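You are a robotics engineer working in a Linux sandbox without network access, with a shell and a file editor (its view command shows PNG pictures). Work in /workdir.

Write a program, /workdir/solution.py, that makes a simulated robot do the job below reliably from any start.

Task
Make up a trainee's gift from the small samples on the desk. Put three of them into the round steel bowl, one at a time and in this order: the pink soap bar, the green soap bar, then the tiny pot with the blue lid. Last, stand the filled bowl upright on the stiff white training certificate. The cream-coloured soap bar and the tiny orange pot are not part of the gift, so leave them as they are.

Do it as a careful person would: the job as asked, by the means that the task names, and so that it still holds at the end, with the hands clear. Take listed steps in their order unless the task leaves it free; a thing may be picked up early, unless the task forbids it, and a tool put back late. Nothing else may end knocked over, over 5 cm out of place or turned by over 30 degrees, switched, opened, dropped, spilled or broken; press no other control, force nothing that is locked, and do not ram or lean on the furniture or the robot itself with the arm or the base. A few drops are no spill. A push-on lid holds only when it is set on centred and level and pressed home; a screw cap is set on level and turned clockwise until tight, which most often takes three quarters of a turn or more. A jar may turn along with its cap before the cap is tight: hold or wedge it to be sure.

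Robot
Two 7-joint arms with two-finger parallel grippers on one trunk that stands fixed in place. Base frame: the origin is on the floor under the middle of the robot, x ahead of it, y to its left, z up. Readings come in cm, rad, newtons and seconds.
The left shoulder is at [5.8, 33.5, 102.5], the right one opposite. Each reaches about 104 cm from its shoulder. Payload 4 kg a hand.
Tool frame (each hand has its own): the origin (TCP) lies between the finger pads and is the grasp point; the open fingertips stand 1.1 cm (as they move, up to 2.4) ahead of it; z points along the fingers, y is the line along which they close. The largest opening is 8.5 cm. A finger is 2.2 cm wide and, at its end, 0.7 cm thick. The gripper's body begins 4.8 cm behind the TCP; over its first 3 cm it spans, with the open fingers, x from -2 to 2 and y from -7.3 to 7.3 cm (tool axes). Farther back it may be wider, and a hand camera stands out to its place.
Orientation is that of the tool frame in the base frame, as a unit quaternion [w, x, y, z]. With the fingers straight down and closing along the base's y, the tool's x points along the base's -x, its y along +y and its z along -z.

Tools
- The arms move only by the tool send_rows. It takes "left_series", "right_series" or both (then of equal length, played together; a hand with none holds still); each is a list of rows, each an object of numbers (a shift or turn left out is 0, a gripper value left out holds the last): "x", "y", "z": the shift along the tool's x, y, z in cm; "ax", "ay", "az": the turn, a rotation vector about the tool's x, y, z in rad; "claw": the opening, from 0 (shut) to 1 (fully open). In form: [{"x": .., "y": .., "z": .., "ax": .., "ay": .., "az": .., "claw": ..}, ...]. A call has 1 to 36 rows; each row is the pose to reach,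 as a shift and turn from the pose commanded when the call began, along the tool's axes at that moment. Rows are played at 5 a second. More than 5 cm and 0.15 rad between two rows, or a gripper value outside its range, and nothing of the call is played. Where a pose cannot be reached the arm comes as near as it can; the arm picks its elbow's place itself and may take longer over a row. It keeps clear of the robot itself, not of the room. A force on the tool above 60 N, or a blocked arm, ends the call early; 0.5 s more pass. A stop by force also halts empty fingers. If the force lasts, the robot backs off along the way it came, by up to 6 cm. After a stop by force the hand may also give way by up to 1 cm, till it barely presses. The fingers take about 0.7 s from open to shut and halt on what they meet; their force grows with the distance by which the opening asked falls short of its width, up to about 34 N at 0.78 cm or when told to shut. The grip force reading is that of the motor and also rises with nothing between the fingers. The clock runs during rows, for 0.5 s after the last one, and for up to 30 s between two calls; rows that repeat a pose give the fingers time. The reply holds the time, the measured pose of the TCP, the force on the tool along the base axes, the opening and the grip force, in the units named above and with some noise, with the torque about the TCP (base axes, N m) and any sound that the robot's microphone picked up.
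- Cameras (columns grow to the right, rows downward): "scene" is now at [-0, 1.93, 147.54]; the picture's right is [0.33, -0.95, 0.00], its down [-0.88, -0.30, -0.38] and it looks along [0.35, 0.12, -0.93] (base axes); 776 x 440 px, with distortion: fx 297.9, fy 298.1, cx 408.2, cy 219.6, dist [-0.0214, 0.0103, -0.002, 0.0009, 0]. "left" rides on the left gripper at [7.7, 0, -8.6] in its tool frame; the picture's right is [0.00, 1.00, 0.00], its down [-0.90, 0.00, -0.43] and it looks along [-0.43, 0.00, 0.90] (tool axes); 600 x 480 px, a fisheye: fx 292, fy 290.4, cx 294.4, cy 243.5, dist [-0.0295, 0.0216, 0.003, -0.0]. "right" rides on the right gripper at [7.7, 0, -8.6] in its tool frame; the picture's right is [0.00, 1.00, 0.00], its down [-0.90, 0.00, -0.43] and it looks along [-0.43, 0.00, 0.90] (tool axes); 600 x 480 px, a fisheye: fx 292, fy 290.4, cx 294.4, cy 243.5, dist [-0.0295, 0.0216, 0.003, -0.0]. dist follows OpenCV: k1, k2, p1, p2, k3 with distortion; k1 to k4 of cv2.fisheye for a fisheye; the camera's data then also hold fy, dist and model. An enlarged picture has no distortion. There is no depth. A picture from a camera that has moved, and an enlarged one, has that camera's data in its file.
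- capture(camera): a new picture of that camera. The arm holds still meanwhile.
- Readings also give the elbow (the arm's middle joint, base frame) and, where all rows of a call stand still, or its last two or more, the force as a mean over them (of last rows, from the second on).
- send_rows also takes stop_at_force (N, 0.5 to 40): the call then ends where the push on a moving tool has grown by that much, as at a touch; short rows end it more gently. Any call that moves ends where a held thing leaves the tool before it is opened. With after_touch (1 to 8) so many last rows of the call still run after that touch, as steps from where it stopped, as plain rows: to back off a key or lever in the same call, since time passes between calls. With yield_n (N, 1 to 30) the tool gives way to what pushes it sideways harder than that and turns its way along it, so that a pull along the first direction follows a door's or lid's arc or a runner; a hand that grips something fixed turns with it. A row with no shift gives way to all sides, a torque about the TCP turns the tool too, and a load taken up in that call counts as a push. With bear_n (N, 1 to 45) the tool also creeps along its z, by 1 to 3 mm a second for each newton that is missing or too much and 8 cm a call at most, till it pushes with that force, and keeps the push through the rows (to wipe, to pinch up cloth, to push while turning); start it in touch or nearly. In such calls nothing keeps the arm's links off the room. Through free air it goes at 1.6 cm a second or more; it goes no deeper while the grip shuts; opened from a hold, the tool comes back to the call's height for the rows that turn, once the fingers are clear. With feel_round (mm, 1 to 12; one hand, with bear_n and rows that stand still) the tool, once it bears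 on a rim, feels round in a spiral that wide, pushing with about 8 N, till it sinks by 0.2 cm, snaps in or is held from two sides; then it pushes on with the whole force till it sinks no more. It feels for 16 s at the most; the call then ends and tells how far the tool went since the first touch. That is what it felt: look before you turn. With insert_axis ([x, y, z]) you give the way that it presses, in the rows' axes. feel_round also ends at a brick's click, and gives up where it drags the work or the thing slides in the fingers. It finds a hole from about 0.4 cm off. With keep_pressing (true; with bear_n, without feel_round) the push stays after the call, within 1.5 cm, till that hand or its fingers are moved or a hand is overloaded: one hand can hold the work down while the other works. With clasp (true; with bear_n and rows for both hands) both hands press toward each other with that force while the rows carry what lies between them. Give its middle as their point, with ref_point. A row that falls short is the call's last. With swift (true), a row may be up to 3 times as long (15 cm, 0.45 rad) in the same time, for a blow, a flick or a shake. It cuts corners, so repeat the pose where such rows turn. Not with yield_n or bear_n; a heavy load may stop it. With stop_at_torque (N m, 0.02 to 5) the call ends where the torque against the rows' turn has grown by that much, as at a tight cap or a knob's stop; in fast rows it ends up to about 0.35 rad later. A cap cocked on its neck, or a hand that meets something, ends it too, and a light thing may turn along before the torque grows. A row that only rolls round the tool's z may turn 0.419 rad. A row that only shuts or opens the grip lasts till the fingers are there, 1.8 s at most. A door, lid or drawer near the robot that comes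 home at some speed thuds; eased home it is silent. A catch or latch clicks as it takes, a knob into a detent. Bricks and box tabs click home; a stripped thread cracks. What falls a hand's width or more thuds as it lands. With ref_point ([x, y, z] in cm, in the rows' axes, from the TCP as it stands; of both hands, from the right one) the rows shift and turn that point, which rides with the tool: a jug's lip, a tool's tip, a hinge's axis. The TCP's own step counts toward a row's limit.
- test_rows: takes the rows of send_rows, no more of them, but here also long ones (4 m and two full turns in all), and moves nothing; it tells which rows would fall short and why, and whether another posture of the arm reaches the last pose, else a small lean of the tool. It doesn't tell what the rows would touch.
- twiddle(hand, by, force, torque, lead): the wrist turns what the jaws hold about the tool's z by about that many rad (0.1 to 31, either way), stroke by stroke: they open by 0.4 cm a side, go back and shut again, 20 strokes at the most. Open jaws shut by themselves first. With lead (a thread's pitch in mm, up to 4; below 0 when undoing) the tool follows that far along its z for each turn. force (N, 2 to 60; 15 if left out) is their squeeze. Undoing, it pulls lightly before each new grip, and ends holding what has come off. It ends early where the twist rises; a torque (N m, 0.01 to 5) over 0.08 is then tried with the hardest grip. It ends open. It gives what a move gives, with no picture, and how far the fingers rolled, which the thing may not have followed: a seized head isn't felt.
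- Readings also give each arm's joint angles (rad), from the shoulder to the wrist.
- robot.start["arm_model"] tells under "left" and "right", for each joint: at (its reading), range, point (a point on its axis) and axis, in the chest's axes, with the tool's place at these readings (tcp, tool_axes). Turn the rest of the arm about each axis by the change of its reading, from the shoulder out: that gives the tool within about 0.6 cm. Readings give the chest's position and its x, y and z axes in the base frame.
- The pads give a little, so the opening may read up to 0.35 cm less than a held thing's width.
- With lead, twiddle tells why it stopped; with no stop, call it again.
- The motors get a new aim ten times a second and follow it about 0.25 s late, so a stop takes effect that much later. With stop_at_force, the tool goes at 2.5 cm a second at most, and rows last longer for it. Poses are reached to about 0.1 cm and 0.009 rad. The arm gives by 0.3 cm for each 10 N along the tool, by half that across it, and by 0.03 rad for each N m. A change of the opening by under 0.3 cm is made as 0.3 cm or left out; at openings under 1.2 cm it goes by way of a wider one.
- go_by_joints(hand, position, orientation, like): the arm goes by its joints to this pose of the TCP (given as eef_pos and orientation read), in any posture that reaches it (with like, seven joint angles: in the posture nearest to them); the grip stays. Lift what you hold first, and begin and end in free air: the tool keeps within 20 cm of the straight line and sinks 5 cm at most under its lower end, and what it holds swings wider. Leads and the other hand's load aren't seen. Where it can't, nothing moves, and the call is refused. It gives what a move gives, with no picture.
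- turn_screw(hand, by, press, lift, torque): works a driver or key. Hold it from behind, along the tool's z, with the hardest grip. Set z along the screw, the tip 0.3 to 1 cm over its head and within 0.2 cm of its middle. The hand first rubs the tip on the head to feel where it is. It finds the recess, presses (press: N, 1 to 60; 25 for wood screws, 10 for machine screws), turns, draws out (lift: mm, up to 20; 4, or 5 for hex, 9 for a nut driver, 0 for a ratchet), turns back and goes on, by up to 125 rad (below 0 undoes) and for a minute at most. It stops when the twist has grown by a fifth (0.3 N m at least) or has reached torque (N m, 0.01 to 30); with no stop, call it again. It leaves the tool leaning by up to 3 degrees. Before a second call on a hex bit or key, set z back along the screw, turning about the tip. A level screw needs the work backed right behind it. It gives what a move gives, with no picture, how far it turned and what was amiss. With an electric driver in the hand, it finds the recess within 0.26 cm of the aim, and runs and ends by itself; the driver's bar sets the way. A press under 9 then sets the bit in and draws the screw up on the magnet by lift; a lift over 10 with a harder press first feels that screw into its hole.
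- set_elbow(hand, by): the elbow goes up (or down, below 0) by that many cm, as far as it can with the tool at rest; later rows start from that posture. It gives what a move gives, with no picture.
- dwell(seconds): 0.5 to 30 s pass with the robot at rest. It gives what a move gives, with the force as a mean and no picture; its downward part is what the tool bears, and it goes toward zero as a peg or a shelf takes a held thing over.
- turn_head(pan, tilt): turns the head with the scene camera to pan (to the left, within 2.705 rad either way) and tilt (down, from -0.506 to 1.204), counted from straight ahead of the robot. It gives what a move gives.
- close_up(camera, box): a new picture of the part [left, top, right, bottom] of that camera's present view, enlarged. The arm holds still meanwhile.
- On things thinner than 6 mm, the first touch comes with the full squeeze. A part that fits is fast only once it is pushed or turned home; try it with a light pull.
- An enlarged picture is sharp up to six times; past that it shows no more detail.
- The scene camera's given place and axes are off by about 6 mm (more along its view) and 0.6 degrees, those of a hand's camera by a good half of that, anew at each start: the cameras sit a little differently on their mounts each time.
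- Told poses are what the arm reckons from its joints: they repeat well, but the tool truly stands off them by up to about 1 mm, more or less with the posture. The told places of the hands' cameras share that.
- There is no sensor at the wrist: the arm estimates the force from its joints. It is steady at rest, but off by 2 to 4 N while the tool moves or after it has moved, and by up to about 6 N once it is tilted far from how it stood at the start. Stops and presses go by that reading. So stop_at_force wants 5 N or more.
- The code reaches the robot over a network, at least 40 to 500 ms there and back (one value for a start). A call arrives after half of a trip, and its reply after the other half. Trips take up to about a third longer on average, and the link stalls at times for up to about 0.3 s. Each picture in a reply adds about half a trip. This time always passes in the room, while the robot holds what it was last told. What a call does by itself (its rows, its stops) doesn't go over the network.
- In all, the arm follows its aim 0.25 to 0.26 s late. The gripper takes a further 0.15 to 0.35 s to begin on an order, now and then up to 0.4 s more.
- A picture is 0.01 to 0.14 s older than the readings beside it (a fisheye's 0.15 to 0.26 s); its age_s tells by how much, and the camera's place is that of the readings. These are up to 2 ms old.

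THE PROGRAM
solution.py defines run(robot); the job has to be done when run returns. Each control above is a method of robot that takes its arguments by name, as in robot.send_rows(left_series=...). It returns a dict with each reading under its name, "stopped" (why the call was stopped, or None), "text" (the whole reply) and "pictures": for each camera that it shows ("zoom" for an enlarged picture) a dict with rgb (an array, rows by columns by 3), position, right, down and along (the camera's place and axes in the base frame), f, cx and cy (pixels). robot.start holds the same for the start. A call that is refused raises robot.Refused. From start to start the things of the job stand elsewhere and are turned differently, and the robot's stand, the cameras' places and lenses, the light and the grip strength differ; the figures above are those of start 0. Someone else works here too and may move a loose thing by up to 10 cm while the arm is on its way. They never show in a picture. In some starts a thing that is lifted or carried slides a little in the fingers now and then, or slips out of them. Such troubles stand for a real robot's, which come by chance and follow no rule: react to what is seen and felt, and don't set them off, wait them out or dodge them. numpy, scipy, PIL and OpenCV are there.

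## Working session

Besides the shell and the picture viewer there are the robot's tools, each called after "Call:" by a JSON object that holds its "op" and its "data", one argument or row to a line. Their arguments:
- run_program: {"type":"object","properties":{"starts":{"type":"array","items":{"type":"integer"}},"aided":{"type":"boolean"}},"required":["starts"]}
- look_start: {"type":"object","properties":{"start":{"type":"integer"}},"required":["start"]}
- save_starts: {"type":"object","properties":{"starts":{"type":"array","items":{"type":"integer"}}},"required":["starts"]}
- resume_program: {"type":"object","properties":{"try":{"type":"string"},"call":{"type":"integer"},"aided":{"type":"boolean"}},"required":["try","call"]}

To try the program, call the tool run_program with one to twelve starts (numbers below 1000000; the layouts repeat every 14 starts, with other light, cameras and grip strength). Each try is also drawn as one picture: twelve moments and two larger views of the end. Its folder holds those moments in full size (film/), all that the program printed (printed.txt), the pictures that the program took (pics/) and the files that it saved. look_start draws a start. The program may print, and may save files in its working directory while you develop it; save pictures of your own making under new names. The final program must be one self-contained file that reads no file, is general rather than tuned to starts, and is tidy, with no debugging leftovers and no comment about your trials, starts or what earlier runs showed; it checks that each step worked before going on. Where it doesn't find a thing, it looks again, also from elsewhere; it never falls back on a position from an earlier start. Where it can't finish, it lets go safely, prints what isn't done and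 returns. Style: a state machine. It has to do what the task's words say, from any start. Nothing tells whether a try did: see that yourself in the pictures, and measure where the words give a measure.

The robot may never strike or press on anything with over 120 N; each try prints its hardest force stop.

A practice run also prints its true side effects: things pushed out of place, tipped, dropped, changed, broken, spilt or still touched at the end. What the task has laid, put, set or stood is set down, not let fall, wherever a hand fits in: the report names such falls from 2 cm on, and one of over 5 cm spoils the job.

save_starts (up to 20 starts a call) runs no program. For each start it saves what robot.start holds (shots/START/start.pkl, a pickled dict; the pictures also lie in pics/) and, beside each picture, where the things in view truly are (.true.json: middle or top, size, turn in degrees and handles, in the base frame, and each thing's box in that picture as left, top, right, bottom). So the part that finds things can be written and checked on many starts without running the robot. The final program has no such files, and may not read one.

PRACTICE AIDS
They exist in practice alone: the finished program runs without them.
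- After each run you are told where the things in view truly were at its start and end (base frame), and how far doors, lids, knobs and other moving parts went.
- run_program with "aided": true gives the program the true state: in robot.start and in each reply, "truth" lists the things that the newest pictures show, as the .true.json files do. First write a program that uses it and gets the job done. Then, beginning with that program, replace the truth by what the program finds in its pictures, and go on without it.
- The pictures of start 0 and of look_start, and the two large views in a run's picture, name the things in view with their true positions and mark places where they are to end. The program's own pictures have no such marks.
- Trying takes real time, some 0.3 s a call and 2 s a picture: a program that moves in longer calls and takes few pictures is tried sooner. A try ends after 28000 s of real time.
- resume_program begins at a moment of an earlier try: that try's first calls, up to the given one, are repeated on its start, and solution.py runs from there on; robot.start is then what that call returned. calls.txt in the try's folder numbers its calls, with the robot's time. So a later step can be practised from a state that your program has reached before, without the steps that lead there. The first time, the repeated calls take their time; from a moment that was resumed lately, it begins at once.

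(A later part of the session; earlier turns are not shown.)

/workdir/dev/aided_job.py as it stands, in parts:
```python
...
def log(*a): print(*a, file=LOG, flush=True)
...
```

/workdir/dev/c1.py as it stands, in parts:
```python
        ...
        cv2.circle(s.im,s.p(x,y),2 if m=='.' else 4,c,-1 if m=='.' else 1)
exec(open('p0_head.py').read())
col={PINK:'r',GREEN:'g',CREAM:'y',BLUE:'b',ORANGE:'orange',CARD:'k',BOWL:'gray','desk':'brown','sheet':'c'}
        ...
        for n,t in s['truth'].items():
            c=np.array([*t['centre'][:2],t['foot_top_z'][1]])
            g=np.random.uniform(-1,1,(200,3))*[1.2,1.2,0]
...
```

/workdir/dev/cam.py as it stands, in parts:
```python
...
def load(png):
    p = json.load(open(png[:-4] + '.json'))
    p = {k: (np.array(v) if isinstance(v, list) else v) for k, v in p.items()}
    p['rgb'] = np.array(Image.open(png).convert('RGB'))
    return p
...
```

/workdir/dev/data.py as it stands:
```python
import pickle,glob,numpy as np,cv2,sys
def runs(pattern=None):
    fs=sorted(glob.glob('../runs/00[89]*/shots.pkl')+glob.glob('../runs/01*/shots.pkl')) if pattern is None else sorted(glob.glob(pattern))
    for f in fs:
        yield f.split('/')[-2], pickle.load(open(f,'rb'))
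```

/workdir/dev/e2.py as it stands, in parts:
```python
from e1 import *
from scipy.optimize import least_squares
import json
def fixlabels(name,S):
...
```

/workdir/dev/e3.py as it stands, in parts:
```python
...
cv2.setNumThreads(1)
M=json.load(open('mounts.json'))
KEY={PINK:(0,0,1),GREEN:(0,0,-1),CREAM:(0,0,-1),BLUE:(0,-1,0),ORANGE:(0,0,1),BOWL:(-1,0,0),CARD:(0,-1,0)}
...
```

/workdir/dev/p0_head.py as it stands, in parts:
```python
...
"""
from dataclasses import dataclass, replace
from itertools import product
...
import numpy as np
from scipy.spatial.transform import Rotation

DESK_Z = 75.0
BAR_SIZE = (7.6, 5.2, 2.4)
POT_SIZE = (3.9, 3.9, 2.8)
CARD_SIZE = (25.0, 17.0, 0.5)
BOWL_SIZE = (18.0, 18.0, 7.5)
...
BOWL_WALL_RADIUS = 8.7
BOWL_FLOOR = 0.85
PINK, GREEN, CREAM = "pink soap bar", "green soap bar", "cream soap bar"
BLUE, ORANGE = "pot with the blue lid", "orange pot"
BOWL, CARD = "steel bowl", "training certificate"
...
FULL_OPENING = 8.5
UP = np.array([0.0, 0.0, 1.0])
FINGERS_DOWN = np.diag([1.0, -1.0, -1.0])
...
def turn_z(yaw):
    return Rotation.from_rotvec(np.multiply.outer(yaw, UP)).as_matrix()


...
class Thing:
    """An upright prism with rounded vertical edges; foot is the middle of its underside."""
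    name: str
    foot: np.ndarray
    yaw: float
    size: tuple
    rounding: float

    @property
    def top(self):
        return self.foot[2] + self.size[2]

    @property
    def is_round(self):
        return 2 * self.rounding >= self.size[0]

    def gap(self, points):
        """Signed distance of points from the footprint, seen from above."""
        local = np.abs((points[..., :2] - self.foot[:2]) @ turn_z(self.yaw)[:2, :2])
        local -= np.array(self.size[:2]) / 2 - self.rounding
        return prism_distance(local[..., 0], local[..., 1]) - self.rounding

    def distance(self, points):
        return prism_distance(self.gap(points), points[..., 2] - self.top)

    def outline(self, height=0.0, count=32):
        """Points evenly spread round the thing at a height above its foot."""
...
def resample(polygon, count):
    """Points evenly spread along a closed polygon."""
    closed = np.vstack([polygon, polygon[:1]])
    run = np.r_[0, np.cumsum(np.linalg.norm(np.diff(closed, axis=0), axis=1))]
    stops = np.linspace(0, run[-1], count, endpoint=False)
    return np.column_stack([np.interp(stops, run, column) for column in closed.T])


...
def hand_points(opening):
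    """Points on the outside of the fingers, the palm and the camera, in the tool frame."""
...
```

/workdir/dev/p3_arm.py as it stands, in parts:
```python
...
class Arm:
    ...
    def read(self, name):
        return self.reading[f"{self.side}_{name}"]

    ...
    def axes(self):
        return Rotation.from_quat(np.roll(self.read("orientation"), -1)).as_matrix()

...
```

```bash
cd /workdir; python3 - <<'E'
import pickle,numpy as np
np.set_printoptions(precision=2,suppress=True,linewidth=200)
for i in range(40):
    s=pickle.load(open(f'shots/{i}/start.pkl','rb'))
    print(i,np.array(s['left_eef_pos']).round(0),np.array(s['left_joint angles']).round(1),np.array(s['right_eef_pos']).round(0),np.array(s['right_joint angles']).round(1),np.array(s['right_orientation']).round(1), s['chest position'])
E
```

```text
0 [ 47.  28. 109.] [-0.4  0.3 -0.7  1.4  0.2  1.5  2.8] [ 46. -58. 104.] [-0.2  0.4  0.6  1.4 -0.2  1.4 -2.4] [ 0. -0.  1.  0.] [0.01, 0.0, 102.46]
1 [ 45.  30. 105.] [ 2.2 -0.7  1.5  1.6  0.7  1.6  2.4] [ 45.  -9. 105.] [ 0.3  0.4 -0.4  1.4  0.1  1.4  2.5] [0. 0. 1. 0.] [0.01, 0.0, 102.46]
2 [ 45.  38. 109.] [ 0.7  0.3  1.1  1.5 -0.3  1.5 -2.7] [ 45.  -8. 108.] [ 0.4  0.4 -0.3  1.3  0.1  1.5  2.5] [ 0.  0.  1. -0.] [-0.0, -0.01, 102.47]
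3 [ 41.  36. 113.] [ 1.9 -0.5  1.4  1.5  0.5  1.7  2.7] [ 45.  -8. 109.] [ 0.4  0.4 -0.3  1.2  0.1  1.5  2.5] [0. 0. 1. 0.] [-0.01, 0.01, 102.49]
4 [ 40.  22. 112.] [-0.3  0.2 -0.7  1.5  0.1  1.5  2.7] [ 45.  -8. 106.] [ 0.3  0.4 -0.3  1.3  0.1  1.4  2.5] [-0.  0.  1.  0.] [0.01, 0.01, 102.48]
5 [ 50.  43. 108.] [ 0.3  0.4  0.8  1.4 -0.3  1.5 -2.7] [ 38.  -3. 114.] [ 0.8  0.3  0.   1.2 -0.   1.6  2.4] [0. 0. 1. 0.] [0.01, 0.01, 102.49]
6 [ 44.  32. 112.] [-0.6  0.2 -0.8  1.4  0.2  1.5  2.9] [ 37.  -4. 110.] [ 0.7  0.3 -0.1  1.4  0.   1.5  2.4] [0. 0. 1. 0.] [0.0, -0.01, 102.48]
7 [ 46.  29. 108.] [-0.7  0.5 -1.3  1.5  0.5  1.5  2.6] [ 45.  -9. 111.] [ 0.3  0.4 -0.4  1.2  0.1  1.6  2.5] [ 0. -0.  1.  0.] [0.0, -0.01, 102.48]
8 [ 43.  33. 112.] [ 1.   0.3  1.4  1.5 -0.3  1.6 -2.8] [ 48. -55. 109.] [-0.   0.4  0.8  1.2 -0.3  1.6 -2.4] [0. 0. 1. 0.] [0.01, 0.02, 102.49]
9 [ 45.  30. 109.] [ 2.2 -0.6  1.5  1.5  0.6  1.7  2.4] [ 45.  -8. 108.] [ 0.4  0.4 -0.3  1.3  0.1  1.5  2.5] [0. 0. 1. 0.] [0.02, -0.01, 102.48]
10 [ 44.  31. 109.] [ 2.2 -0.6  1.5  1.6  0.6  1.6  2.5] [ 45.  -9. 109.] [ 0.3  0.4 -0.3  1.3  0.1  1.5  2.5] [ 0. -0.  1.  0.] [0.01, 0.0, 102.49]
11 [ 36.  28. 114.] [ 2.1 -0.6  1.1  1.6  0.6  1.8  2.2] [ 37.  -4. 114.] [ 0.7  0.3 -0.   1.2  0.   1.6  2.4] [0. 0. 1. 0.] [0.0, 0.0, 102.47]
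12 [ 47.  27. 104.] [-0.2  0.3 -0.4  1.5  0.1  1.3  2.9] [ 45. -11. 106.] [ 0.2  0.4 -0.5  1.4  0.2  1.4  2.5] [-0. -0.  1.  0.] [0.01, -0.0, 102.49]
13 [ 47.  27. 105.] [-0.4  0.3 -0.7  1.5  0.2  1.4  2.8] [ 46. -58. 108.] [-0.2  0.4  0.6  1.3 -0.2  1.5 -2.4] [-0.  0.  1.  0.] [-0.01, 0.0, 102.49]
14 [ 50.  38. 109.] [ 0.6  0.5  1.2  1.4 -0.4  1.6 -2.6] [ 37.  -5. 114.] [ 0.7  0.2 -0.   1.3  0.   1.6  2.4] [ 0. -0.  1.  0.] [-0.01, 0.02, 102.48]
15 [ 39.  24. 114.] [ 0.   0.1 -0.2  1.5  0.   1.6  2.9] [ 44. -12. 113.] [ 0.2  0.3 -0.5  1.2  0.2  1.6  2.5] [ 0. -0.  1. -0.] [0.0, 0.0, 102.47]
16 [ 46.  42. 108.] [ 0.6  0.4  1.3  1.5 -0.4  1.5 -2.5] [ 38.  -3. 111.] [0.8 0.3 0.  1.3 0.  1.5 2.4] [ 0. -0.  1.  0.] [-0.01, -0.02, 102.48]
17 [ 44.  32. 107.] [-0.9  0.5 -1.4  1.6  0.5  1.5  2.6] [ 45.  -9. 112.] [ 0.3  0.4 -0.4  1.2  0.1  1.6  2.5] [0. 0. 1. 0.] [-0.02, -0.0, 102.5]
18 [ 39.  24. 115.] [ 0.   0.1 -0.2  1.5  0.   1.6  2.9] [ 45.  -7. 111.] [ 0.4  0.4 -0.3  1.2  0.1  1.6  2.5] [ 0. -0.  1.  0.] [0.01, -0.01, 102.48]
19 [ 39.  25. 112.] [-0.4  0.1 -0.8  1.5  0.1  1.5  2.8] [ 37.  -4. 113.] [ 0.7  0.3 -0.   1.3  0.   1.6  2.4] [0. 0. 1. 0.] [0.0, 0.0, 102.48]
20 [ 45.  30. 110.] [-0.1  0.2 -0.2  1.5  0.   1.5  3. ] [ 44. -13. 104.] [ 0.   0.4 -0.7  1.5  0.2  1.3  2.4] [-0.  0.  1.  0.] [-0.01, -0.0, 102.48]
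21 [ 47.  27. 106.] [-0.2  0.3 -0.5  1.5  0.1  1.4  2.9] [ 44. -13. 110.] [ 0.1  0.3 -0.5  1.3  0.2  1.5  2.5] [0. 0. 1. 0.] [0.0, 0.03, 102.48]
22 [ 41.  36. 114.] [ 1.1  0.3  1.6  1.5 -0.3  1.6 -2.7] [ 45. -10. 104.] [ 0.2  0.4 -0.5  1.4  0.2  1.4  2.4] [0. 0. 1. 0.] [0.01, 0.0, 102.48]
23 [ 51.  36. 108.] [ 0.5  0.4  0.9  1.4 -0.3  1.5 -2.8] [ 37.  -3. 109.] [ 0.8  0.3  0.   1.4 -0.   1.5  2.4] [-0. -0.  1. -0.] [0.0, -0.01, 102.48]
24 [ 44.  33. 106.] [-0.9  0.6 -1.5  1.6  0.6  1.5  2.5] [ 37.  -5. 111.] [ 0.7  0.3 -0.   1.4  0.   1.5  2.4] [ 0. -0.  1.  0.] [-0.01, 0.0, 102.48]
25 [ 45.  30. 110.] [-0.8  0.7 -1.7  1.4  0.7  1.7  2.4] [ 37.  -4. 109.] [ 0.7  0.3 -0.   1.4  0.   1.5  2.4] [0. 0. 1. 0.] [0.01, -0.01, 102.47]
26 [ 46.  29. 104.] [-0.5  0.3 -0.8  1.6  0.2  1.3  2.8] [ 45.  -9. 107.] [ 0.3  0.4 -0.3  1.3  0.1  1.4  2.5] [0. 0. 1. 0.] [0.01, 0.01, 102.48]
27 [ 43.  33. 113.] [-0.8  0.3 -1.1  1.4  0.2  1.6  2.9] [ 45. -10. 112.] [ 0.3  0.4 -0.4  1.2  0.1  1.6  2.5] [ 0. -0.  1.  0.] [0.01, 0.02, 102.48]
28 [ 48.  32. 109.] [ 0.5  0.3  0.6  1.5 -0.2  1.5 -3. ] [ 45.  -8. 107.] [ 0.4  0.4 -0.3  1.3  0.1  1.5  2.5] [ 0. -0.  1.  0.] [0.0, 0.0, 102.48]
29 [ 39.  24. 111.] [ 2.2 -0.5  1.3  1.6  0.5  1.6  2.3] [ 45.  -9. 108.] [ 0.3  0.4 -0.4  1.3  0.2  1.5  2.5] [0. 0. 1. 0.] [0.01, -0.02, 102.48]
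30 [ 44.  32. 114.] [ 1.   0.4  1.6  1.4 -0.4  1.7 -2.7] [ 45.  -8. 105.] [ 0.4  0.4 -0.3  1.4  0.1  1.4  2.5] [ 0. -0.  1.  0.] [-0.01, 0.01, 102.48]
31 [ 37.  27. 114.] [ 0.1  0.  -0.1  1.6  0.   1.6  3. ] [ 45.  -7. 105.] [ 0.4  0.4 -0.3  1.3  0.1  1.4  2.5] [0. 0. 1. 0.] [0.0, -0.01, 102.49]
32 [ 44.  33. 108.] [ 2.2 -0.7  1.3  1.6  0.7  1.7  2.3] [ 44. -14. 109.] [ 0.1  0.3 -0.6  1.4  0.2  1.5  2.5] [ 0. -0.  1.  0.] [-0.01, -0.01, 102.48]
33 [ 51.  38. 106.] [ 0.5  0.4  1.   1.4 -0.4  1.5 -2.7] [ 46.  -7. 107.] [ 0.4  0.4 -0.3  1.3  0.1  1.5  2.5] [0. 0. 1. 0.] [0.0, -0.02, 102.48]
34 [ 40.  23. 111.] [-0.7  0.5 -1.6  1.5  0.5  1.6  2.3] [ 45.  -7. 110.] [ 0.4  0.4 -0.3  1.2  0.1  1.6  2.5] [ 0. -0.  1.  0.] [0.0, -0.01, 102.49]
35 [ 39.  24. 111.] [-0.2  0.1 -0.5  1.6  0.   1.5  2.8] [ 44. -13. 105.] [ 0.   0.4 -0.6  1.5  0.2  1.4  2.5] [ 0. -0.  1.  0.] [-0.01, -0.01, 102.48]
36 [ 50.  38. 104.] [ 0.5  0.4  1.   1.5 -0.4  1.4 -2.7] [ 48. -55. 107.] [-0.1  0.4  0.7  1.3 -0.3  1.5 -2.4] [0. 0. 1. 0.] [-0.0, 0.0, 102.49]
37 [ 47.  28. 109.] [-0.2  0.3 -0.4  1.4  0.1  1.5  2.9] [ 37.  -7. 114.] [ 0.7  0.2  0.   1.3 -0.   1.6  2.4] [0. 0. 1. 0.] [0.0, 0.01, 102.48]
38 [ 46.  39. 104.] [ 0.7  0.4  1.2  1.6 -0.4  1.4 -2.6] [ 45.  -8. 112.] [ 0.3  0.4 -0.4  1.2  0.1  1.6  2.5] [ 0. -0.  1.  0.] [0.0, -0.02, 102.47]
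39 [ 40.  37. 114.] [ 1.8 -0.5  1.4  1.5  0.5  1.7  2.7] [ 37.  -4. 110.] [ 0.8  0.3  0.   1.3 -0.   1.5  2.4] [ 0. -0.  1.  0.] [0.01, 0.03, 102.48]
```

```bash
cd /workdir/dev; cat > p1_see.py <<'E'
# ---------------------------------------------------------------- seeing

@dataclass(frozen=True)
class Look:
    """How a thing shows in (light, warmth, tint, pallor), log colours relative to white paper."""
    shape: Thing
    band: tuple         # heights over its foot between which its outline is taken
    step: tuple         # the step in light, warmth or tint that counts as an edge
    bounds: dict        # channel: the range of its own colour
    stand_out: tuple    # channel, and by how much it differs there from what is around it
    least_view: float
    least_support: float


LIGHT, WARMTH, TINT, PALLOR = range(4)
COLOUR_AXES = np.array([[0.33, 0.34, 0.33], [0.5, 0.5, -1.0], [0.75, -1.25, 0.5], [0.84, -1.16, 0.32]], np.float32)


def shape_of(name, size, rounding):
    return Thing(name, DESK_Z * UP, 0.0, size, rounding)


def bar_look(name, bounds, stand_out):
    return Look(shape_of(name, BAR_SIZE, 0.7), (0.3, 2.1), (0.3, 0.08, 0.025),
                {LIGHT: (-0.55, 0.3), **bounds}, (TINT, stand_out), 0.7, 0.55)


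def pot_look(name, step, bounds, stand_out):
    return Look(shape_of(name, POT_SIZE, 1.95), (1.8, 2.8), step, bounds, stand_out, 0.7, 0.7)


LOOKS = {
    BOWL: Look(shape_of(BOWL, BOWL_SIZE, 9.0), (7.5, 7.5), (0.08, 0.06, 0.2),
               {LIGHT: (-1.4, 0.1), WARMTH: (-0.3, 0.2), TINT: (-0.06, 0.06)}, None, 0.6, 0.9),
    PINK: bar_look(PINK, {WARMTH: (-0.12, 0.26), TINT: (0.02, 0.13)}, 0.018),
    GREEN: bar_look(GREEN, {WARMTH: (-0.1, 0.3), PALLOR: (-0.16, -0.03)}, -0.02),
    BLUE: pot_look(BLUE, (0.5, 0.08, 0.1), {LIGHT: (-2.0, -0.05), WARMTH: (-1.3, -0.06), TINT: (-0.05, 0.4)},
                   (WARMTH, -0.06)),
    CREAM: bar_look(CREAM, {WARMTH: (0.03, 0.3), TINT: (-0.06, -0.01), PALLOR: (-0.024, 0.02)}, -0.01),
    ORANGE: pot_look(ORANGE, (0.5, 0.15, 0.05), {LIGHT: (-0.9, 0.0), WARMTH: (0.12, 1.0), TINT: (0.05, 0.3)},
                     (TINT, 0.04)),
    CARD: Look(shape_of(CARD, CARD_SIZE, 0.1), (0.5, 0.5), (0.05, 0.04, 0.2),
               {LIGHT: (-0.8, 0.3), WARMTH: (-0.3, 0.1), TINT: (-0.04, 0.04)}, None, 0.35, 0.85),
}
WORK_AREA = ((12.0, 92.0), (-36.0, 68.0))
CELL = 0.4
EDGE_INSET = 0.08


class View:
    """A picture of the hand camera; `mount` corrects the camera's told place and axes."""

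    def __init__(self, picture, mount):
        self.lens = picture
        told = np.column_stack([picture["right"], picture["down"], picture["along"]])
        self.position = picture["position"] + told @ mount[:3]
        self.axes = told @ Rotation.from_rotvec(mount[3:]).as_matrix()
        levels = np.log(cv2.GaussianBlur(picture["rgb"].astype(np.float32), (0, 0), 0.8) + 12)
        paleness = levels.min(axis=2)
        white = np.median(levels[paleness >= np.percentile(paleness, 80)], axis=0)
        self.colours = (levels - white) @ COLOUR_AXES.T
        self.blurred = cv2.GaussianBlur(self.colours, (0, 0), 1.5)
        self.clear = np.zeros(paleness.shape, np.uint8)
        cv2.circle(self.clear, (round(picture["cx"]), round(picture["cy"])), round(1.06 * picture["f"]), 1, -1)
        self.clear[[0, -1]] = self.clear[:, [0, -1]] = 0
        self.bowl = None

    def pixels(self, points):
        x, y, z = np.moveaxis((points - self.position) @ self.axes, -1, 0)
        aside = np.hypot(x, y) + 1e-9
        angle = np.arctan2(aside, z)
        scale = angle * np.polyval([*self.lens["dist"][::-1], 1], angle ** 2) / aside
        return np.stack([self.lens["f"] * x * scale + self.lens["cx"],
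                         self.lens["fy"] * y * scale + self.lens["cy"]], axis=-1).astype(np.float32)

    def cast(self, points, level):
        """Where the camera's rays through the points meet a level."""
        rays = points - self.position
        return self.position + rays * (level - self.position[2]) / rays[..., 2:]

    def hide(self, points, margin):
        """Leave out the part of the picture that a convex body covers, and some pixels more."""
        hull = cv2.convexHull(self.pixels(points).clip(-2000, 2000).astype(np.int32))
        cv2.fillConvexPoly(self.clear, hull, 0)
        cv2.polylines(self.clear, [hull], True, 0, 2 * margin)

    def behind_bowl(self, points):
        low, high = ((ends - self.bowl.foot) @ [1, 1j, 0] for ends in (points, self.cast(points, self.bowl.top)))
        nearest = low + (high - low) * np.clip((low / (low - high + 1e-9)).real, 0, 1)
        within = np.maximum(np.abs(low), np.abs(high)) < BOWL_WALL_RADIUS
        within &= points[..., 2] > self.bowl.foot[2] + BOWL_FLOOR
        return (np.abs(nearest) < BOWL_WALL_RADIUS + 0.5) & ~within

    def sample(self, points, blurred=False):
        """Colours at a 2-d array of points, and which of them are in clear view."""
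        pixels = self.pixels(points)
        colours = cv2.remap(self.blurred if blurred else self.colours, pixels, None, cv2.INTER_LINEAR)
        clear = cv2.remap(self.clear, pixels, None, cv2.INTER_NEAREST) > 0
        return colours, clear if self.bowl is None else clear & ~self.behind_bowl(points)

    def silhouette(self, thing, count=96):
        """The thing's outline as the camera sees it, cast on the level of its top, with normals."""
        rings = np.vstack([thing.outline(height, 200) for height in LOOKS[thing.name].band])
        ring = resample(cv2.convexHull(self.cast(rings, thing.top)[:, :2].astype(np.float32))[:, 0], count)
        normals = np.cross(np.c_[np.roll(ring, -1, axis=0) - np.roll(ring, 1, axis=0), np.zeros(count)], UP)
        normals /= np.linalg.norm(normals, axis=1, keepdims=True)
        return np.c_[ring, np.full(count, thing.top)] - EDGE_INSET * normals, normals


@dataclass(frozen=True)
class Sighting:
    thing: Thing
    in_view: float      # share of its outline that is in clear view
    support: float      # share of that which shows as its edge
    colour: np.ndarray
    ink: float          # share of its top that bears fine print


def edge_strength(view, name, ring, normals, offsets):
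    """How clear an edge lies at each offset along each normal, from 0 to 1; NaN where hidden."""
    spread = 1.6 * np.linalg.norm(ring - view.position, axis=1)[:, None] / view.lens["f"]
    along = np.cross(normals, UP)[:, None]
    step, clear = 0, True
    for side, slide in product((-1, 1), (-1, 0, 1)):
        points = ring[:, None] + (offsets + side * spread)[..., None] * normals[:, None]
        colours, seen = view.sample(points + 1.5 * slide * spread[..., None] * along)
        step, clear = step + side * colours[..., :PALLOR] / 3, clear & seen
    step = np.linalg.norm(step / LOOKS[name].step, axis=-1)
    return np.where(clear, step / (step + 1), np.nan)


def fit_outline(view, thing, reach=1.2, free_height=False):
    """Shift and turn a thing, by up to about `reach`, until its outline lies on the picture's edges."""
    strides = np.arange(-4, 5)
    trials = np.array(list(product(strides, strides, [0] if thing.is_round else strides,
                                   strides[2:-2] if free_height else [0])))
    trials = trials[np.argsort(np.abs(trials).sum(axis=1), kind="stable")]
    for stride in np.geomspace(reach / 4, 0.025, 4):
        ring, normals = view.silhouette(thing)
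        spokes = ring - thing.crown
        radius = np.linalg.norm(spokes, axis=1).mean()
        effects = np.c_[normals[:, :2], np.cross(spokes, normals)[:, 2] / radius,
                        (spokes * normals).sum(axis=1) / radius]
        strength = edge_strength(view, thing.name, ring, normals, np.arange(-28, 29) * stride / 2)
        strength = cv2.blur(np.nan_to_num(strength, nan=0.25), (3 if stride > 0.1 else 1, 1))
        columns = np.rint(2 * trials @ effects.T).astype(int).clip(-28, 28) + 28
        x, y, turn, growth = trials[strength[np.arange(len(ring)), columns].sum(axis=1).argmax()] * stride
        crown = view.position + (thing.crown + [x, y, 0] - view.position) / (1 + growth / radius)
        thing = replace(thing, foot=crown - thing.size[2] * UP, yaw=thing.yaw + turn / radius)
    return thing


def sight(view, thing, reach=1.2, free_height=False):
    """Fit a thing to the picture near its given pose, and tell how well the picture bears it out."""
    look = LOOKS[thing.name]
    thing = fit_outline(view, thing, reach, free_height)
    ring, normals = view.silhouette(thing)
    strength = edge_strength(view, thing.name, ring, normals, np.array([-0.12, 0, 0.12])).max(axis=1)
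    visible, supported = np.isfinite(strength), strength > 0.42
    x, y = np.array(thing.size[:2]) * (0.33 if thing.is_round else 0.4)
    face = np.moveaxis(np.mgrid[-x:x:100j, -y:y:68j, 0:1], 0, -1)[:, :, 0]
    colours, clear = view.sample(face @ turn_z(thing.yaw).T + thing.crown)
    colour = np.median(colours[clear], axis=0) if clear.any() else np.full(4, np.nan)
    if look.stand_out:
        channel, least = look.stand_out
        around = view.sample((ring + 0.45 * normals)[None], blurred=True)[0][0]
        supported &= (colour - around)[:, channel] / least > 1
    kernel = np.ones((11, 11), np.uint8)
    dark = cv2.morphologyEx(cv2.GaussianBlur(colours[..., LIGHT], (0, 0), 0.7), cv2.MORPH_BLACKHAT, kernel)
    ink = (dark > 0.06) & (cv2.erode(clear.astype(np.uint8), kernel) > 0)
    return Sighting(thing, visible.mean(), supported.sum() / max(visible.sum(), 1), colour, ink.mean())


def has_colour(look, colours):
    return np.all([(low < colours[..., channel]) & (colours[..., channel] < high)
                   for channel, (low, high) in look.bounds.items()], axis=0)


def rough_places(view, look, count=3):
    """Places in the work area where edges run as the thing's outline does, around its colour."""
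    shape = look.shape
    (x0, x1), (y0, y1) = WORK_AREA
    grid = np.moveaxis(np.mgrid[x0:x1:CELL, y0:y1:CELL, 0:1], 0, -1)[:, :, 0] + shape.foot
    colours, clear = view.sample(grid + np.mean(look.band) * UP, blurred=True)
    steps = [1.5 * np.gradient(colours[..., :PALLOR] / np.float32(look.step), axis=axis) for axis in (0, 1)]
    doubled = ((steps[0] + 1j * steps[1]) ** 2).sum(axis=-1)
    doubled *= cv2.erode(clear.astype(np.uint8), np.ones((3, 3))) / (np.abs(doubled) + 0.5)
    layers = [cv2.GaussianBlur(part.astype(np.float32), (0, 0), 0.8) for part in (doubled.real, doubled.imag)]
    half = int(np.hypot(*shape.size[:2]) / 2 / CELL) + 2
    yaws = np.linspace(0, np.pi, 1 if shape.is_round else int(2 * shape.size[0]), endpoint=False)
    scores = []
    for yaw in yaws:
        ring = replace(shape, yaw=yaw).outline(0, 240) @ [1, 1j, 0]
        along = np.roll(ring, -1) - np.roll(ring, 1)
        pattern = np.zeros((2 * half + 1, 2 * half + 1), complex)
        cells = tuple(np.rint(part / CELL).astype(int) + half for part in (ring.real, ring.imag))
        np.add.at(pattern, cells, -(along / np.abs(along)) ** 2 / len(ring))
        scores.append(sum(cv2.filter2D(layer, -1, part, borderType=cv2.BORDER_CONSTANT)
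                          for layer, part in zip(layers, (pattern.real, pattern.imag))))
    core = (int(0.8 * shape.size[1] / CELL) | 1,) * 2
    coloured = cv2.blur(np.float32(has_colour(look, colours) & clear), core)
    score = np.max(scores, axis=0) * (coloured >= 0.4 * cv2.blur(np.float32(clear), core))
    for _ in range(count):
        cell = np.unravel_index(score.argmax(), score.shape)
        if score[cell] < 0.12:
            return
        yield replace(shape, foot=grid[cell], yaw=yaws[np.argmax([layer[cell] for layer in scores])])
        score[np.linalg.norm(grid - grid[cell], axis=-1) < 0.6 * shape.size[1]] = 0


def resting_poses(view, rough, others):
    """The thing slid along the camera's ray onto each surface that could bear it there."""
    height = np.mean(LOOKS[rough.name].band) * UP
    bowl = others.get(BOWL)
    for bearer in (None, *others.values()):
        level = DESK_Z if bearer is None else bearer.bearing_level
        foot = view.cast(rough.foot + height, level + height[2]) - height
        if bearer is None:
            borne = bowl is None or bowl.gap(foot) > 0
        else:
            borne = bearer.gap(foot) < 0 and rough.name != CARD and (rough.name != BOWL or bearer.name == CARD)
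        if borne:
            yield replace(rough, foot=foot)


def is_convincing(view, sighting):
    thing, look = sighting.thing, LOOKS[sighting.thing.name]
    slope = np.linalg.norm((thing.crown - view.position)[:2]) / (view.position[2] - thing.top)
    return sighting.in_view > look.least_view and sighting.support > look.least_support and slope < 1.15


def locate(view, name, known):
    """Where the picture shows a thing, or None: first tried where it was last seen, then anywhere."""
    sightings = []
    if name in known:
        again = sight(view, known[name])
        if is_convincing(view, again):
            if again.support > 0.9:
                return again.thing
            sightings.append(again)
    others = {other: thing for other, thing in known.items() if other != name}
    for rough in rough_places(view, LOOKS[name]):
        for thing in resting_poses(view, rough, others):
            sighting = sight(view, thing)
            telling = has_colour(LOOKS[name], sighting.colour)
            if name == CARD and (BOWL not in known or known[BOWL].gap(thing.foot) > 3):
                telling &= sighting.ink > 0.008 and sighting.in_view > 0.6
            if telling and is_convincing(view, sighting):
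                sightings.append(sighting)
    return max(sightings, key=lambda sighting: sighting.support).thing if sightings else None


def fit_mount(looks):
    """The correction of the camera's place and axes that makes (view, things) pairs agree."""
    tracks = defaultdict(list)
    for view, things in looks:
        for thing in things:
            ray = fit_outline(view, thing, free_height=True).crown - view.position
            tracks[thing.name].append((view, ray @ view.axes, thing.top))

    def scatter(track, mount):
        spots = []
        for view, ray, level in track:
            origin = view.position + view.axes @ mount[:3]
            ray = view.axes @ Rotation.from_rotvec(mount[3:]).apply(ray)
            spots.append((origin + ray * (level - origin[2]) / ray[2])[:2])
        return (spots - np.mean(spots, axis=0)).ravel()

    unmoved = [track for track in tracks.values() if np.abs(scatter(track, np.zeros(6))).max() < 1.3]

    def misfit(mount):
        return np.concatenate([scatter(track, mount) / 0.06 for track in unmoved] + [mount / MOUNT_ERROR])

    return least_squares(misfit, np.zeros(6), loss="soft_l1", x_scale=MOUNT_ERROR).x


E
python3 - <<'E'
s=open('p0_head.py').read()
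s=s.replace("from dataclasses import","from collections import Counter, defaultdict\nfrom dataclasses import").replace("from scipy.spatial","from scipy.optimize import least_squares\nfrom scipy.spatial")
s=s.replace("UP = np.array","CAMERA_PLACE = np.array([7.7, 0.0, -8.6])\nMOUNT_ERROR = np.array([0.3, 0.3, 0.5, 0.005, 0.005, 0.005])\nUP = np.array")
s=s.replace("""    @property
    def is_round(self):""","""    @property
    def crown(self):
        return self.foot + self.size[2] * UP

    @property
    def bearing_level(self):
        return self.foot[2] + BOWL_FLOOR if self.name == BOWL else self.top

    @property
    def is_round(self):""")
open('p0_head.py','w').write(s)
E
cat > e1.py <<'E'
from data import *
import time,json
np.set_printoptions(precision=2,suppress=True,linewidth=200)
exec(open('p0_head.py').read()+open('p1_see.py').read())
cv2.setNumThreads(1)
M=json.load(open('mounts.json'))
def true_thing(n,t):
    return replace(LOOKS[n].shape,foot=np.array([*t['centre'][:2],t['foot_top_z'][0]]),yaw=np.radians(t['yaw']))
def mkview(s,mount=np.zeros(6)):
    v=View(s['pic'],mount)
    hp=hand_points(s['width'])[:48]
    W=hp@s['axes'].T+s['place']
    for side in(-1,1): v.hide(W[:40][hp[:40,1]*side>0],6)
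    v.hide(W[40:48],1)
    return v
def draw(v,t,im,c):
    r,_=v.silhouette(t); 
    for p in v.pixels(r): cv2.circle(im,(int(round(p[0])),int(round(p[1]))),1,c,-1)
def fixlabels(name,S):
    for s in S:
        if s['pic']['model']!='fisheye' or PINK not in s['truth']: continue
        T=s['truth']
        if T[PINK]['centre'][2]>76.8 and T[GREEN]['centre'][2]>76.8 and s['held'] in (None,BOWL):
            v=View(s['pic'],np.zeros(6)); a=[v.sample(true_thing(n,T[n]).crown[None,None],True)[0][0,0,2] for n in(PINK,GREEN)]
            if a[0]<a[1]-0.06: T[PINK],T[GREEN]=T[GREEN],T[PINK]
E
cat > e6.py <<'E'
# global search (nothing known but the bowl) on every picture
from e1 import *
from multiprocessing import Pool
def one(f):
    name,S=next(runs(f)); fixlabels(name,S); rows=[]
    for i,s in enumerate(S):
        if s['pic']['model']!='fisheye' or s['held']==BOWL: continue
        v=mkview(s,np.array(M[name])); T={n:true_thing(n,t) for n,t in s['truth'].items()}
        if s['held'] and s['width']>3:
            h=T[s['held']]; v.hide(np.vstack([h.outline(-0.5),h.outline(h.size[2]+0.5)]),9)
        for n in LOOKS:
            if n==s['held']: continue
            v.bowl=None if n==BOWL else T[BOWL]
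            known={m:T[m] for m in (BOWL,CARD) if m!=n}
            t0=time.time(); f=locate(v,n,known); dt=time.time()-t0
            ref=sight(v,T[n]) if n in T else None
            rows.append(dict(run=name,i=i,tag=s['tag'],n=n,f=f,t=T.get(n),ref=ref,conv=ref and is_convincing(v,ref),dt=dt,fs=f and sight(v,f,0.2)))
    return [{**r,'f':r['f'] and vars(r['f']),'t':r['t'] and vars(r['t']),**{k:r[k] and {**vars(r[k]),'thing':vars(r[k].thing)} for k in('ref','fs')}} for r in rows]
if __name__=='__main__':
    fs=sorted(glob.glob('../runs/00[89]*/shots.pkl')+glob.glob('../runs/010*/shots.pkl'))
    with Pool(2) as p: R=sum(p.map(one,fs,1),[])
    pickle.dump(R,open('cands.pkl','wb'))
E
cat > e7.py <<'E'
import pickle,numpy as np
np.set_printoptions(precision=3,suppress=True,linewidth=200)
R=pickle.load(open('cands.pkl','rb'))
def d(s): return s and 'view%.2f sup%.2f ink%.3f %s %s'%(s['in_view'],s['support'],s['ink'],s['colour'],s['thing']['foot'].round(1))
for n in sorted({r['n'] for r in R}):
    Q=[r for r in R if r['n']==n]
    e=lambda r: np.linalg.norm(r['f']['foot']-r['t']['foot']) if r['t'] else 99
    ok=[r for r in Q if r['f'] and e(r)<0.55]
    print('==',n,'ok',len(ok),'err',np.percentile([e(r) for r in ok],[50,95]),'sup',np.percentile([r['fs']['support'] for r in ok],[0,3,10,50]),'dt %.2f'%np.mean([r['dt'] for r in Q]))
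    for r in Q:
        if r['f'] and e(r)>=0.55: print('  WRONG',r['run'],r['i'],r['tag'][:10],'err %.1f'%e(r),d(r['fs']))
        if not r['f'] and (r['conv'] or (r['tag']=='hover '+n) or (r['tag']=='card' and 'cert' in n)): print('  miss',r['run'],r['i'],r['tag'][:10],d(r['ref']))
print('bowl in carry',sorted((round(float(r['ref']['in_view']),2),round(float(r['ref']['support']),2),round(float(np.linalg.norm(r['ref']['thing']['foot']-r['t']['foot'])),2)) for r in R if r['n']=='steel bowl' and r['tag'].startswith('carry')))
E
export OMP_NUM_THREADS=1 OPENBLAS_NUM_THREADS=1; time python3 e6.py; python3 e7.py
```

```text
== cream soap bar ok 83 err [0.044 0.12 ] sup [0.698 0.765 0.969 1.   ] dt 0.18
  miss 008_start1 8 check view1.00 sup1.00 ink0.000 [-0.105  0.16   0.     0.029] [62. 44. 75.]
  miss 008_start1 15 carry pot  view1.00 sup1.00 ink0.000 [-0.125  0.15  -0.004  0.023] [62.1 43.9 75. ]
  miss 008_start1 16 check view1.00 sup1.00 ink0.000 [-0.114  0.155 -0.003  0.025] [62. 44. 75.]
== green soap bar ok 96 err [0.082 0.212] sup [0.74  0.759 0.88  1.   ] dt 0.19
  miss 008_start1 1 hover pink view1.00 sup1.00 ink0.000 [-0.024  0.076 -0.04  -0.026] [73.   3.9 75. ]
  miss 008_start1 5 hover pink view1.00 sup1.00 ink0.000 [-0.025  0.077 -0.039 -0.025] [73.   3.9 75. ]
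  miss 008_start1 22 check view1.00 sup1.00 ink0.026 [-0.004  0.059 -0.102 -0.091] [37.4 12.5 76.4]
  miss 009_start0 18 check view1.00 sup1.00 ink0.006 [-0.141  0.101 -0.099 -0.081] [27.9  5.9 76.4]
  miss 009_start2 18 check view1.00 sup1.00 ink0.000 [-0.115  0.104 -0.093 -0.075] [32.7 19.3 76.4]
  miss 009_start3 18 check view1.00 sup1.00 ink0.005 [-0.03   0.091 -0.077 -0.061] [38.7 13.5 76.4]
  miss 009_start4 18 check view1.00 sup1.00 ink0.005 [-0.086  0.074 -0.099 -0.085] [36.6 -3.  76.4]
  miss 009_start5 18 check view1.00 sup1.00 ink0.008 [-0.034  0.111 -0.07  -0.05 ] [31.2  8.9 76.4]
  miss 009_start6 18 check view1.00 sup1.00 ink0.027 [-0.155  0.028 -0.067 -0.062] [31.   6.5 76.4]
  miss 009_start7 18 check view1.00 sup1.00 ink0.037 [-0.054  0.097 -0.086 -0.068] [34.3 -0.7 76.4]
  miss 010_start10 19 check view1.00 sup0.97 ink0.024 [-0.045  0.06  -0.097 -0.086] [31.7 13.5 76.4]
  WRONG 010_start11 20 card err 2.3 view0.77 sup0.62 ink0.021 [-0.057  0.104 -0.102 -0.082] [48.3 21.5 75.8]
  miss 010_start11 25 check view1.00 sup1.00 ink0.018 [-0.08   0.107 -0.095 -0.076] [30.7 10.6 76.4]
  WRONG 010_start12 14 card err 4.0 view0.75 sup0.71 ink0.070 [-0.073  0.117 -0.078 -0.057] [44.2 15.9 75.8]
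  miss 010_start12 19 check view1.00 sup1.00 ink0.011 [-0.057  0.106 -0.092 -0.073] [27.4  1.1 76.4]
  miss 010_start13 19 check view1.00 sup0.92 ink0.026 [-0.208  0.081 -0.092 -0.077] [29.3 10.2 76.4]
  miss 010_start8 19 check view1.00 sup1.00 ink0.008 [-0.012  0.067 -0.096 -0.084] [36.1 10.8 76.4]
  miss 010_start9 29 check view1.00 sup1.00 ink0.028 [-0.095  0.039 -0.083 -0.076] [35.7 13.2 76.4]
== orange pot ok 79 err [0.058 0.176] sup [0.926 1.    1.    1.   ] dt 0.06
== pink soap bar ok 95 err [0.077 0.186] sup [0.708 0.796 0.885 1.   ] dt 0.19
  WRONG 008_start1 15 carry pot  err 32.0 view1.00 sup0.56 ink0.135 [-0.489  0.126  0.1    0.123] [86.4 13.3 75. ]
  miss 008_start1 22 check view1.00 sup1.00 ink0.016 [-0.06   0.061  0.052  0.062] [34.2 18.7 76.4]
  miss 009_start0 18 check view1.00 sup0.92 ink0.031 [-0.131  0.076  0.057  0.07 ] [34.6  3.1 76.4]
  miss 009_start2 18 check view1.00 sup1.00 ink0.006 [-0.128  0.082  0.06   0.076] [36.2 25.5 76.4]
  WRONG 009_start3 0 survey err 0.9 view1.00 sup0.77 ink0.000 [-0.065  0.065  0.044  0.056] [61.8 -2.6 75. ]
  miss 009_start3 18 check view1.00 sup1.00 ink0.000 [-0.173  0.17   0.069  0.1  ] [39.1 20.6 76.4]
  miss 009_start4 1 hover pink view1.00 sup0.27 ink0.000 [-0.064  0.073  0.039  0.053] [53.  -7.5 75. ]
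  miss 009_start4 18 check view1.00 sup1.00 ink0.003 [-0.221  0.129  0.06   0.083] [36.8  4.4 76.4]
  WRONG 009_start5 9 hover pot  err 27.9 view1.00 sup0.56 ink0.135 [-0.47   0.168  0.122  0.152] [86.6 17.9 75. ]
  WRONG 009_start5 11 carry pot  err 28.6 view1.00 sup0.57 ink0.114 [-0.534  0.167  0.116  0.147] [86.1 15.7 75. ]
  miss 009_start5 18 check view1.00 sup0.99 ink0.006 [-0.085  0.08   0.071  0.085] [36.9 13.6 76.4]
  miss 009_start6 18 check view1.00 sup1.00 ink0.019 [-0.143  0.018  0.09   0.094] [28.5 13.2 76.4]
  miss 009_start7 18 check view1.00 sup1.00 ink0.006 [-0.102  0.08   0.056  0.07 ] [27.6  0.8 76.4]
  miss 010_start10 19 check view1.00 sup1.00 ink0.020 [-0.109  0.075  0.059  0.072] [28.7 20.  76.4]
  miss 010_start11 25 check view1.00 sup1.00 ink0.010 [-0.115  0.099  0.058  0.076] [37.4 13.4 76.4]
  miss 010_start12 19 check view1.00 sup1.00 ink0.012 [-0.081  0.081  0.053  0.067] [35.   1.4 76.4]
  miss 010_start13 19 check view1.00 sup1.00 ink0.027 [-0.17   0.064  0.066  0.078] [30.2  3.1 76.4]
  miss 010_start8 19 check view1.00 sup1.00 ink0.002 [-0.099  0.083  0.058  0.073] [37.  17.9 76.4]
  miss 010_start9 29 check view1.00 sup1.00 ink0.012 [-0.094  0.027  0.077  0.082] [32.6 19.8 76.4]
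== pot with the blue lid ok 111 err [0.075 0.213] sup [1. 1. 1. 1.] dt 0.06
  miss 009_start5 3 carry pink view1.00 sup1.00 ink0.002 [-0.047 -0.095  0.067  0.05 ] [73. 19. 75.]
== steel bowl ok 95 err [0.082 0.52 ] sup [0.973 0.984 0.99  1.   ] dt 0.07
== training certificate ok 39 err [0.077 0.158] sup [0.906 0.92  0.968 1.   ] dt 0.38
  miss 008_start1 3 check view0.50 sup0.94 ink0.001 [ 0.015 -0.048  0.002 -0.006] [35.8 16.2 75. ]
  miss 008_start1 8 check view0.50 sup0.94 ink0.000 [ 0.008 -0.024  0.011  0.007] [35.8 16.2 75. ]
  miss 008_start1 12 check view0.49 sup0.94 ink0.002 [ 0.006 -0.046  0.002 -0.005] [35.8 16.2 75. ]
  miss 008_start1 16 check view0.50 sup0.94 ink0.001 [ 0.01  -0.029  0.015  0.009] [35.8 16.2 75. ]
  miss 009_start0 11 carry pot  view0.50 sup1.00 ink0.012 [-0.045 -0.016  0.011  0.008] [31.2  3.8 75. ]
  miss 009_start0 18 check view0.42 sup1.00 ink0.000 [-0.026 -0.022  0.005  0.001] [30.9  3.7 75. ]
  miss 009_start2 4 check view0.59 sup1.00 ink0.036 [-0.079 -0.017  0.012  0.009] [32.9 22.6 75. ]
  miss 009_start2 8 check view0.59 sup1.00 ink0.038 [-0.081 -0.016  0.012  0.009] [32.8 22.5 75. ]
  miss 009_start2 11 carry pot  view0.51 sup0.92 ink0.005 [-0.07  -0.008  0.012  0.01 ] [32.9 22.4 75. ]
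  miss 009_start2 12 check view0.59 sup1.00 ink0.037 [-0.08  -0.017  0.012  0.009] [32.9 22.6 75. ]
  miss 009_start2 18 check view0.44 sup1.00 ink0.000 [-0.024 -0.022  0.007  0.003] [33.  22.4 75. ]
  miss 009_start3 7 carry gree view0.42 sup1.00 ink0.033 [ 0.022 -0.043  0.002 -0.006] [37.6 16.3 75. ]
  WRONG 009_start4 1 hover pink err 0.6 view0.62 sup1.00 ink0.027 [-0.014 -0.009  0.011  0.009] [38.6  0.7 75. ]
  miss 009_start4 18 check view0.47 sup1.00 ink0.000 [-0.115  0.022  0.008  0.013] [38.1  0.7 75. ]
  miss 009_start5 7 carry gree view0.49 sup1.00 ink0.009 [ 0.008 -0.009  0.001 -0.   ] [33.9 10.9 75. ]
  miss 009_start5 18 check view0.46 sup1.00 ink0.000 [ 0.01  -0.024  0.011  0.007] [34.  10.7 75. ]
  miss 009_start6 18 check view0.45 sup0.98 ink0.000 [-0.002 -0.004 -0.002 -0.001] [29.9 10.3 75. ]
  miss 009_start7 0 survey view0.75 sup1.00 ink0.000 [ 0.008 -0.021  0.005  0.001] [30.7  1.1 75. ]
  miss 009_start7 18 check view0.45 sup0.98 ink0.000 [-0.037  0.002  0.006  0.007] [30.9  1.  75. ]
  WRONG 010_start10 19 check err 11.4 view0.65 sup0.90 ink0.010 [-0.095  0.077 -0.005  0.006] [31.8 28.3 75. ]
  miss 010_start11 8 carry gree view0.49 sup0.96 ink0.009 [-0.006 -0.005  0.016  0.016] [34.9 12.1 75. ]
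  miss 010_start11 19 check view0.58 sup1.00 ink0.054 [ 0.001 -0.013  0.006  0.004] [34.8 12.  75. ]
  miss 010_start11 25 check view0.50 sup0.90 ink0.000 [ 0.004 -0.02   0.006  0.003] [34.7 11.8 75. ]
  miss 010_start12 5 check view0.61 sup1.00 ink0.004 [-0.033 -0.015  0.006  0.003] [30.2  0.5 75. ]
  miss 010_start12 9 check view0.68 sup1.00 ink0.005 [-0.035 -0.014  0.006  0.003] [30.2  0.5 75. ]
  miss 010_start12 13 check view0.62 sup1.00 ink0.004 [-0.033 -0.015  0.005  0.003] [30.3  0.5 75. ]
  miss 010_start12 19 check view0.43 sup1.00 ink0.000 [-0.018 -0.011  0.007  0.005] [30.3  0.2 75. ]
  miss 010_start13 19 check view0.46 sup1.00 ink0.000 [-0.089 -0.036  0.016  0.01 ] [31.3  6.8 75. ]
  miss 010_start8 8 carry gree view0.40 sup0.97 ink0.016 [ 0.033 -0.033  0.002 -0.003] [35.3 13.9 75. ]
  miss 010_start8 19 check view0.48 sup0.89 ink0.000 [ 0.063 -0.043 -0.005 -0.012] [35.4 13.8 75. ]
  miss 010_start9 5 check view0.41 sup1.00 ink0.024 [-0.077 -0.023  0.007  0.003] [34.4 16.9 75. ]
  miss 010_start9 29 check view0.48 sup1.00 ink0.000 [ 0.076 -0.081  0.016  0.001] [34.2 16.8 75. ]
bowl in carry [(0.24, 0.91, 0.18), (0.28, 1.0, 0.04), (0.28, 1.0, 0.12), (0.28, 1.0, 0.13), (0.29, 1.0, 0.06), (0.3, 1.0, 0.06), (0.34, 1.0, 0.09), (0.34, 1.0, 0.3), (0.35, 1.0, 0.21), (0.35, 1.0, 0.32), (0.36, 0.91, 0.19), (0.36, 1.0, 0.11), (0.38, 1.0, 0.12), (0.38, 1.0, 0.16), (0.39, 0.97, 0.11), (0.39, 1.0, 0.1), (0.39, 1.0, 0.12), (0.4, 1.0, 0.13), (0.41, 0.95, 0.09), (0.41, 0.95, 0.17), (0.41, 1.0, 0.07), (0.44, 0.95, 0.14), (0.47, 0.98, 0.19), (0.48, 1.0, 0.15), (0.48, 1.0, 0.23), (0.49, 0.98, 0.09), (0.54, 1.0, 0.06), (0.54, 1.0, 0.19), (0.54, 1.0, 0.36), (0.55, 0.98, 0.13), (0.55, 1.0, 0.05), (0.55, 1.0, 0.06), (0.55, 1.0, 0.12), (0.55, 1.0, 0.12), (0.56, 1.0, 0.08), (0.56, 1.0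, 0.09), (0.56, 1.0, 0.12), (0.56, 1.0, 0.16), (0.57, 1.0, 0.02), (0.61, 1.0, 0.12), (0.7, 0.99, 0.17), (0.72, 1.0, 0.05)]
real	2m50.203s
user	5m16.874s
sys	0m0.732s
```

```bash
cd /workdir/dev; python3 - <<'E'
from e1 import *
out=[]
for run,i in (('009_start4',1),('009_start3',0),('010_start10',19)):
    name,S=next(runs('../runs/%s/shots.pkl'%run)); s=S[i]; v=mkview(s,np.array(M[run]))
    out.append(np.vstack([s['pic']['rgb'][...,::-1],cv2.cvtColor(np.clip(128+v.colours[...,2]*1200,0,255).astype(np.uint8),cv2.COLOR_GRAY2BGR)]))
cv2.imwrite('../m.png',np.hstack(out))
E
```

```text
(no output)
```

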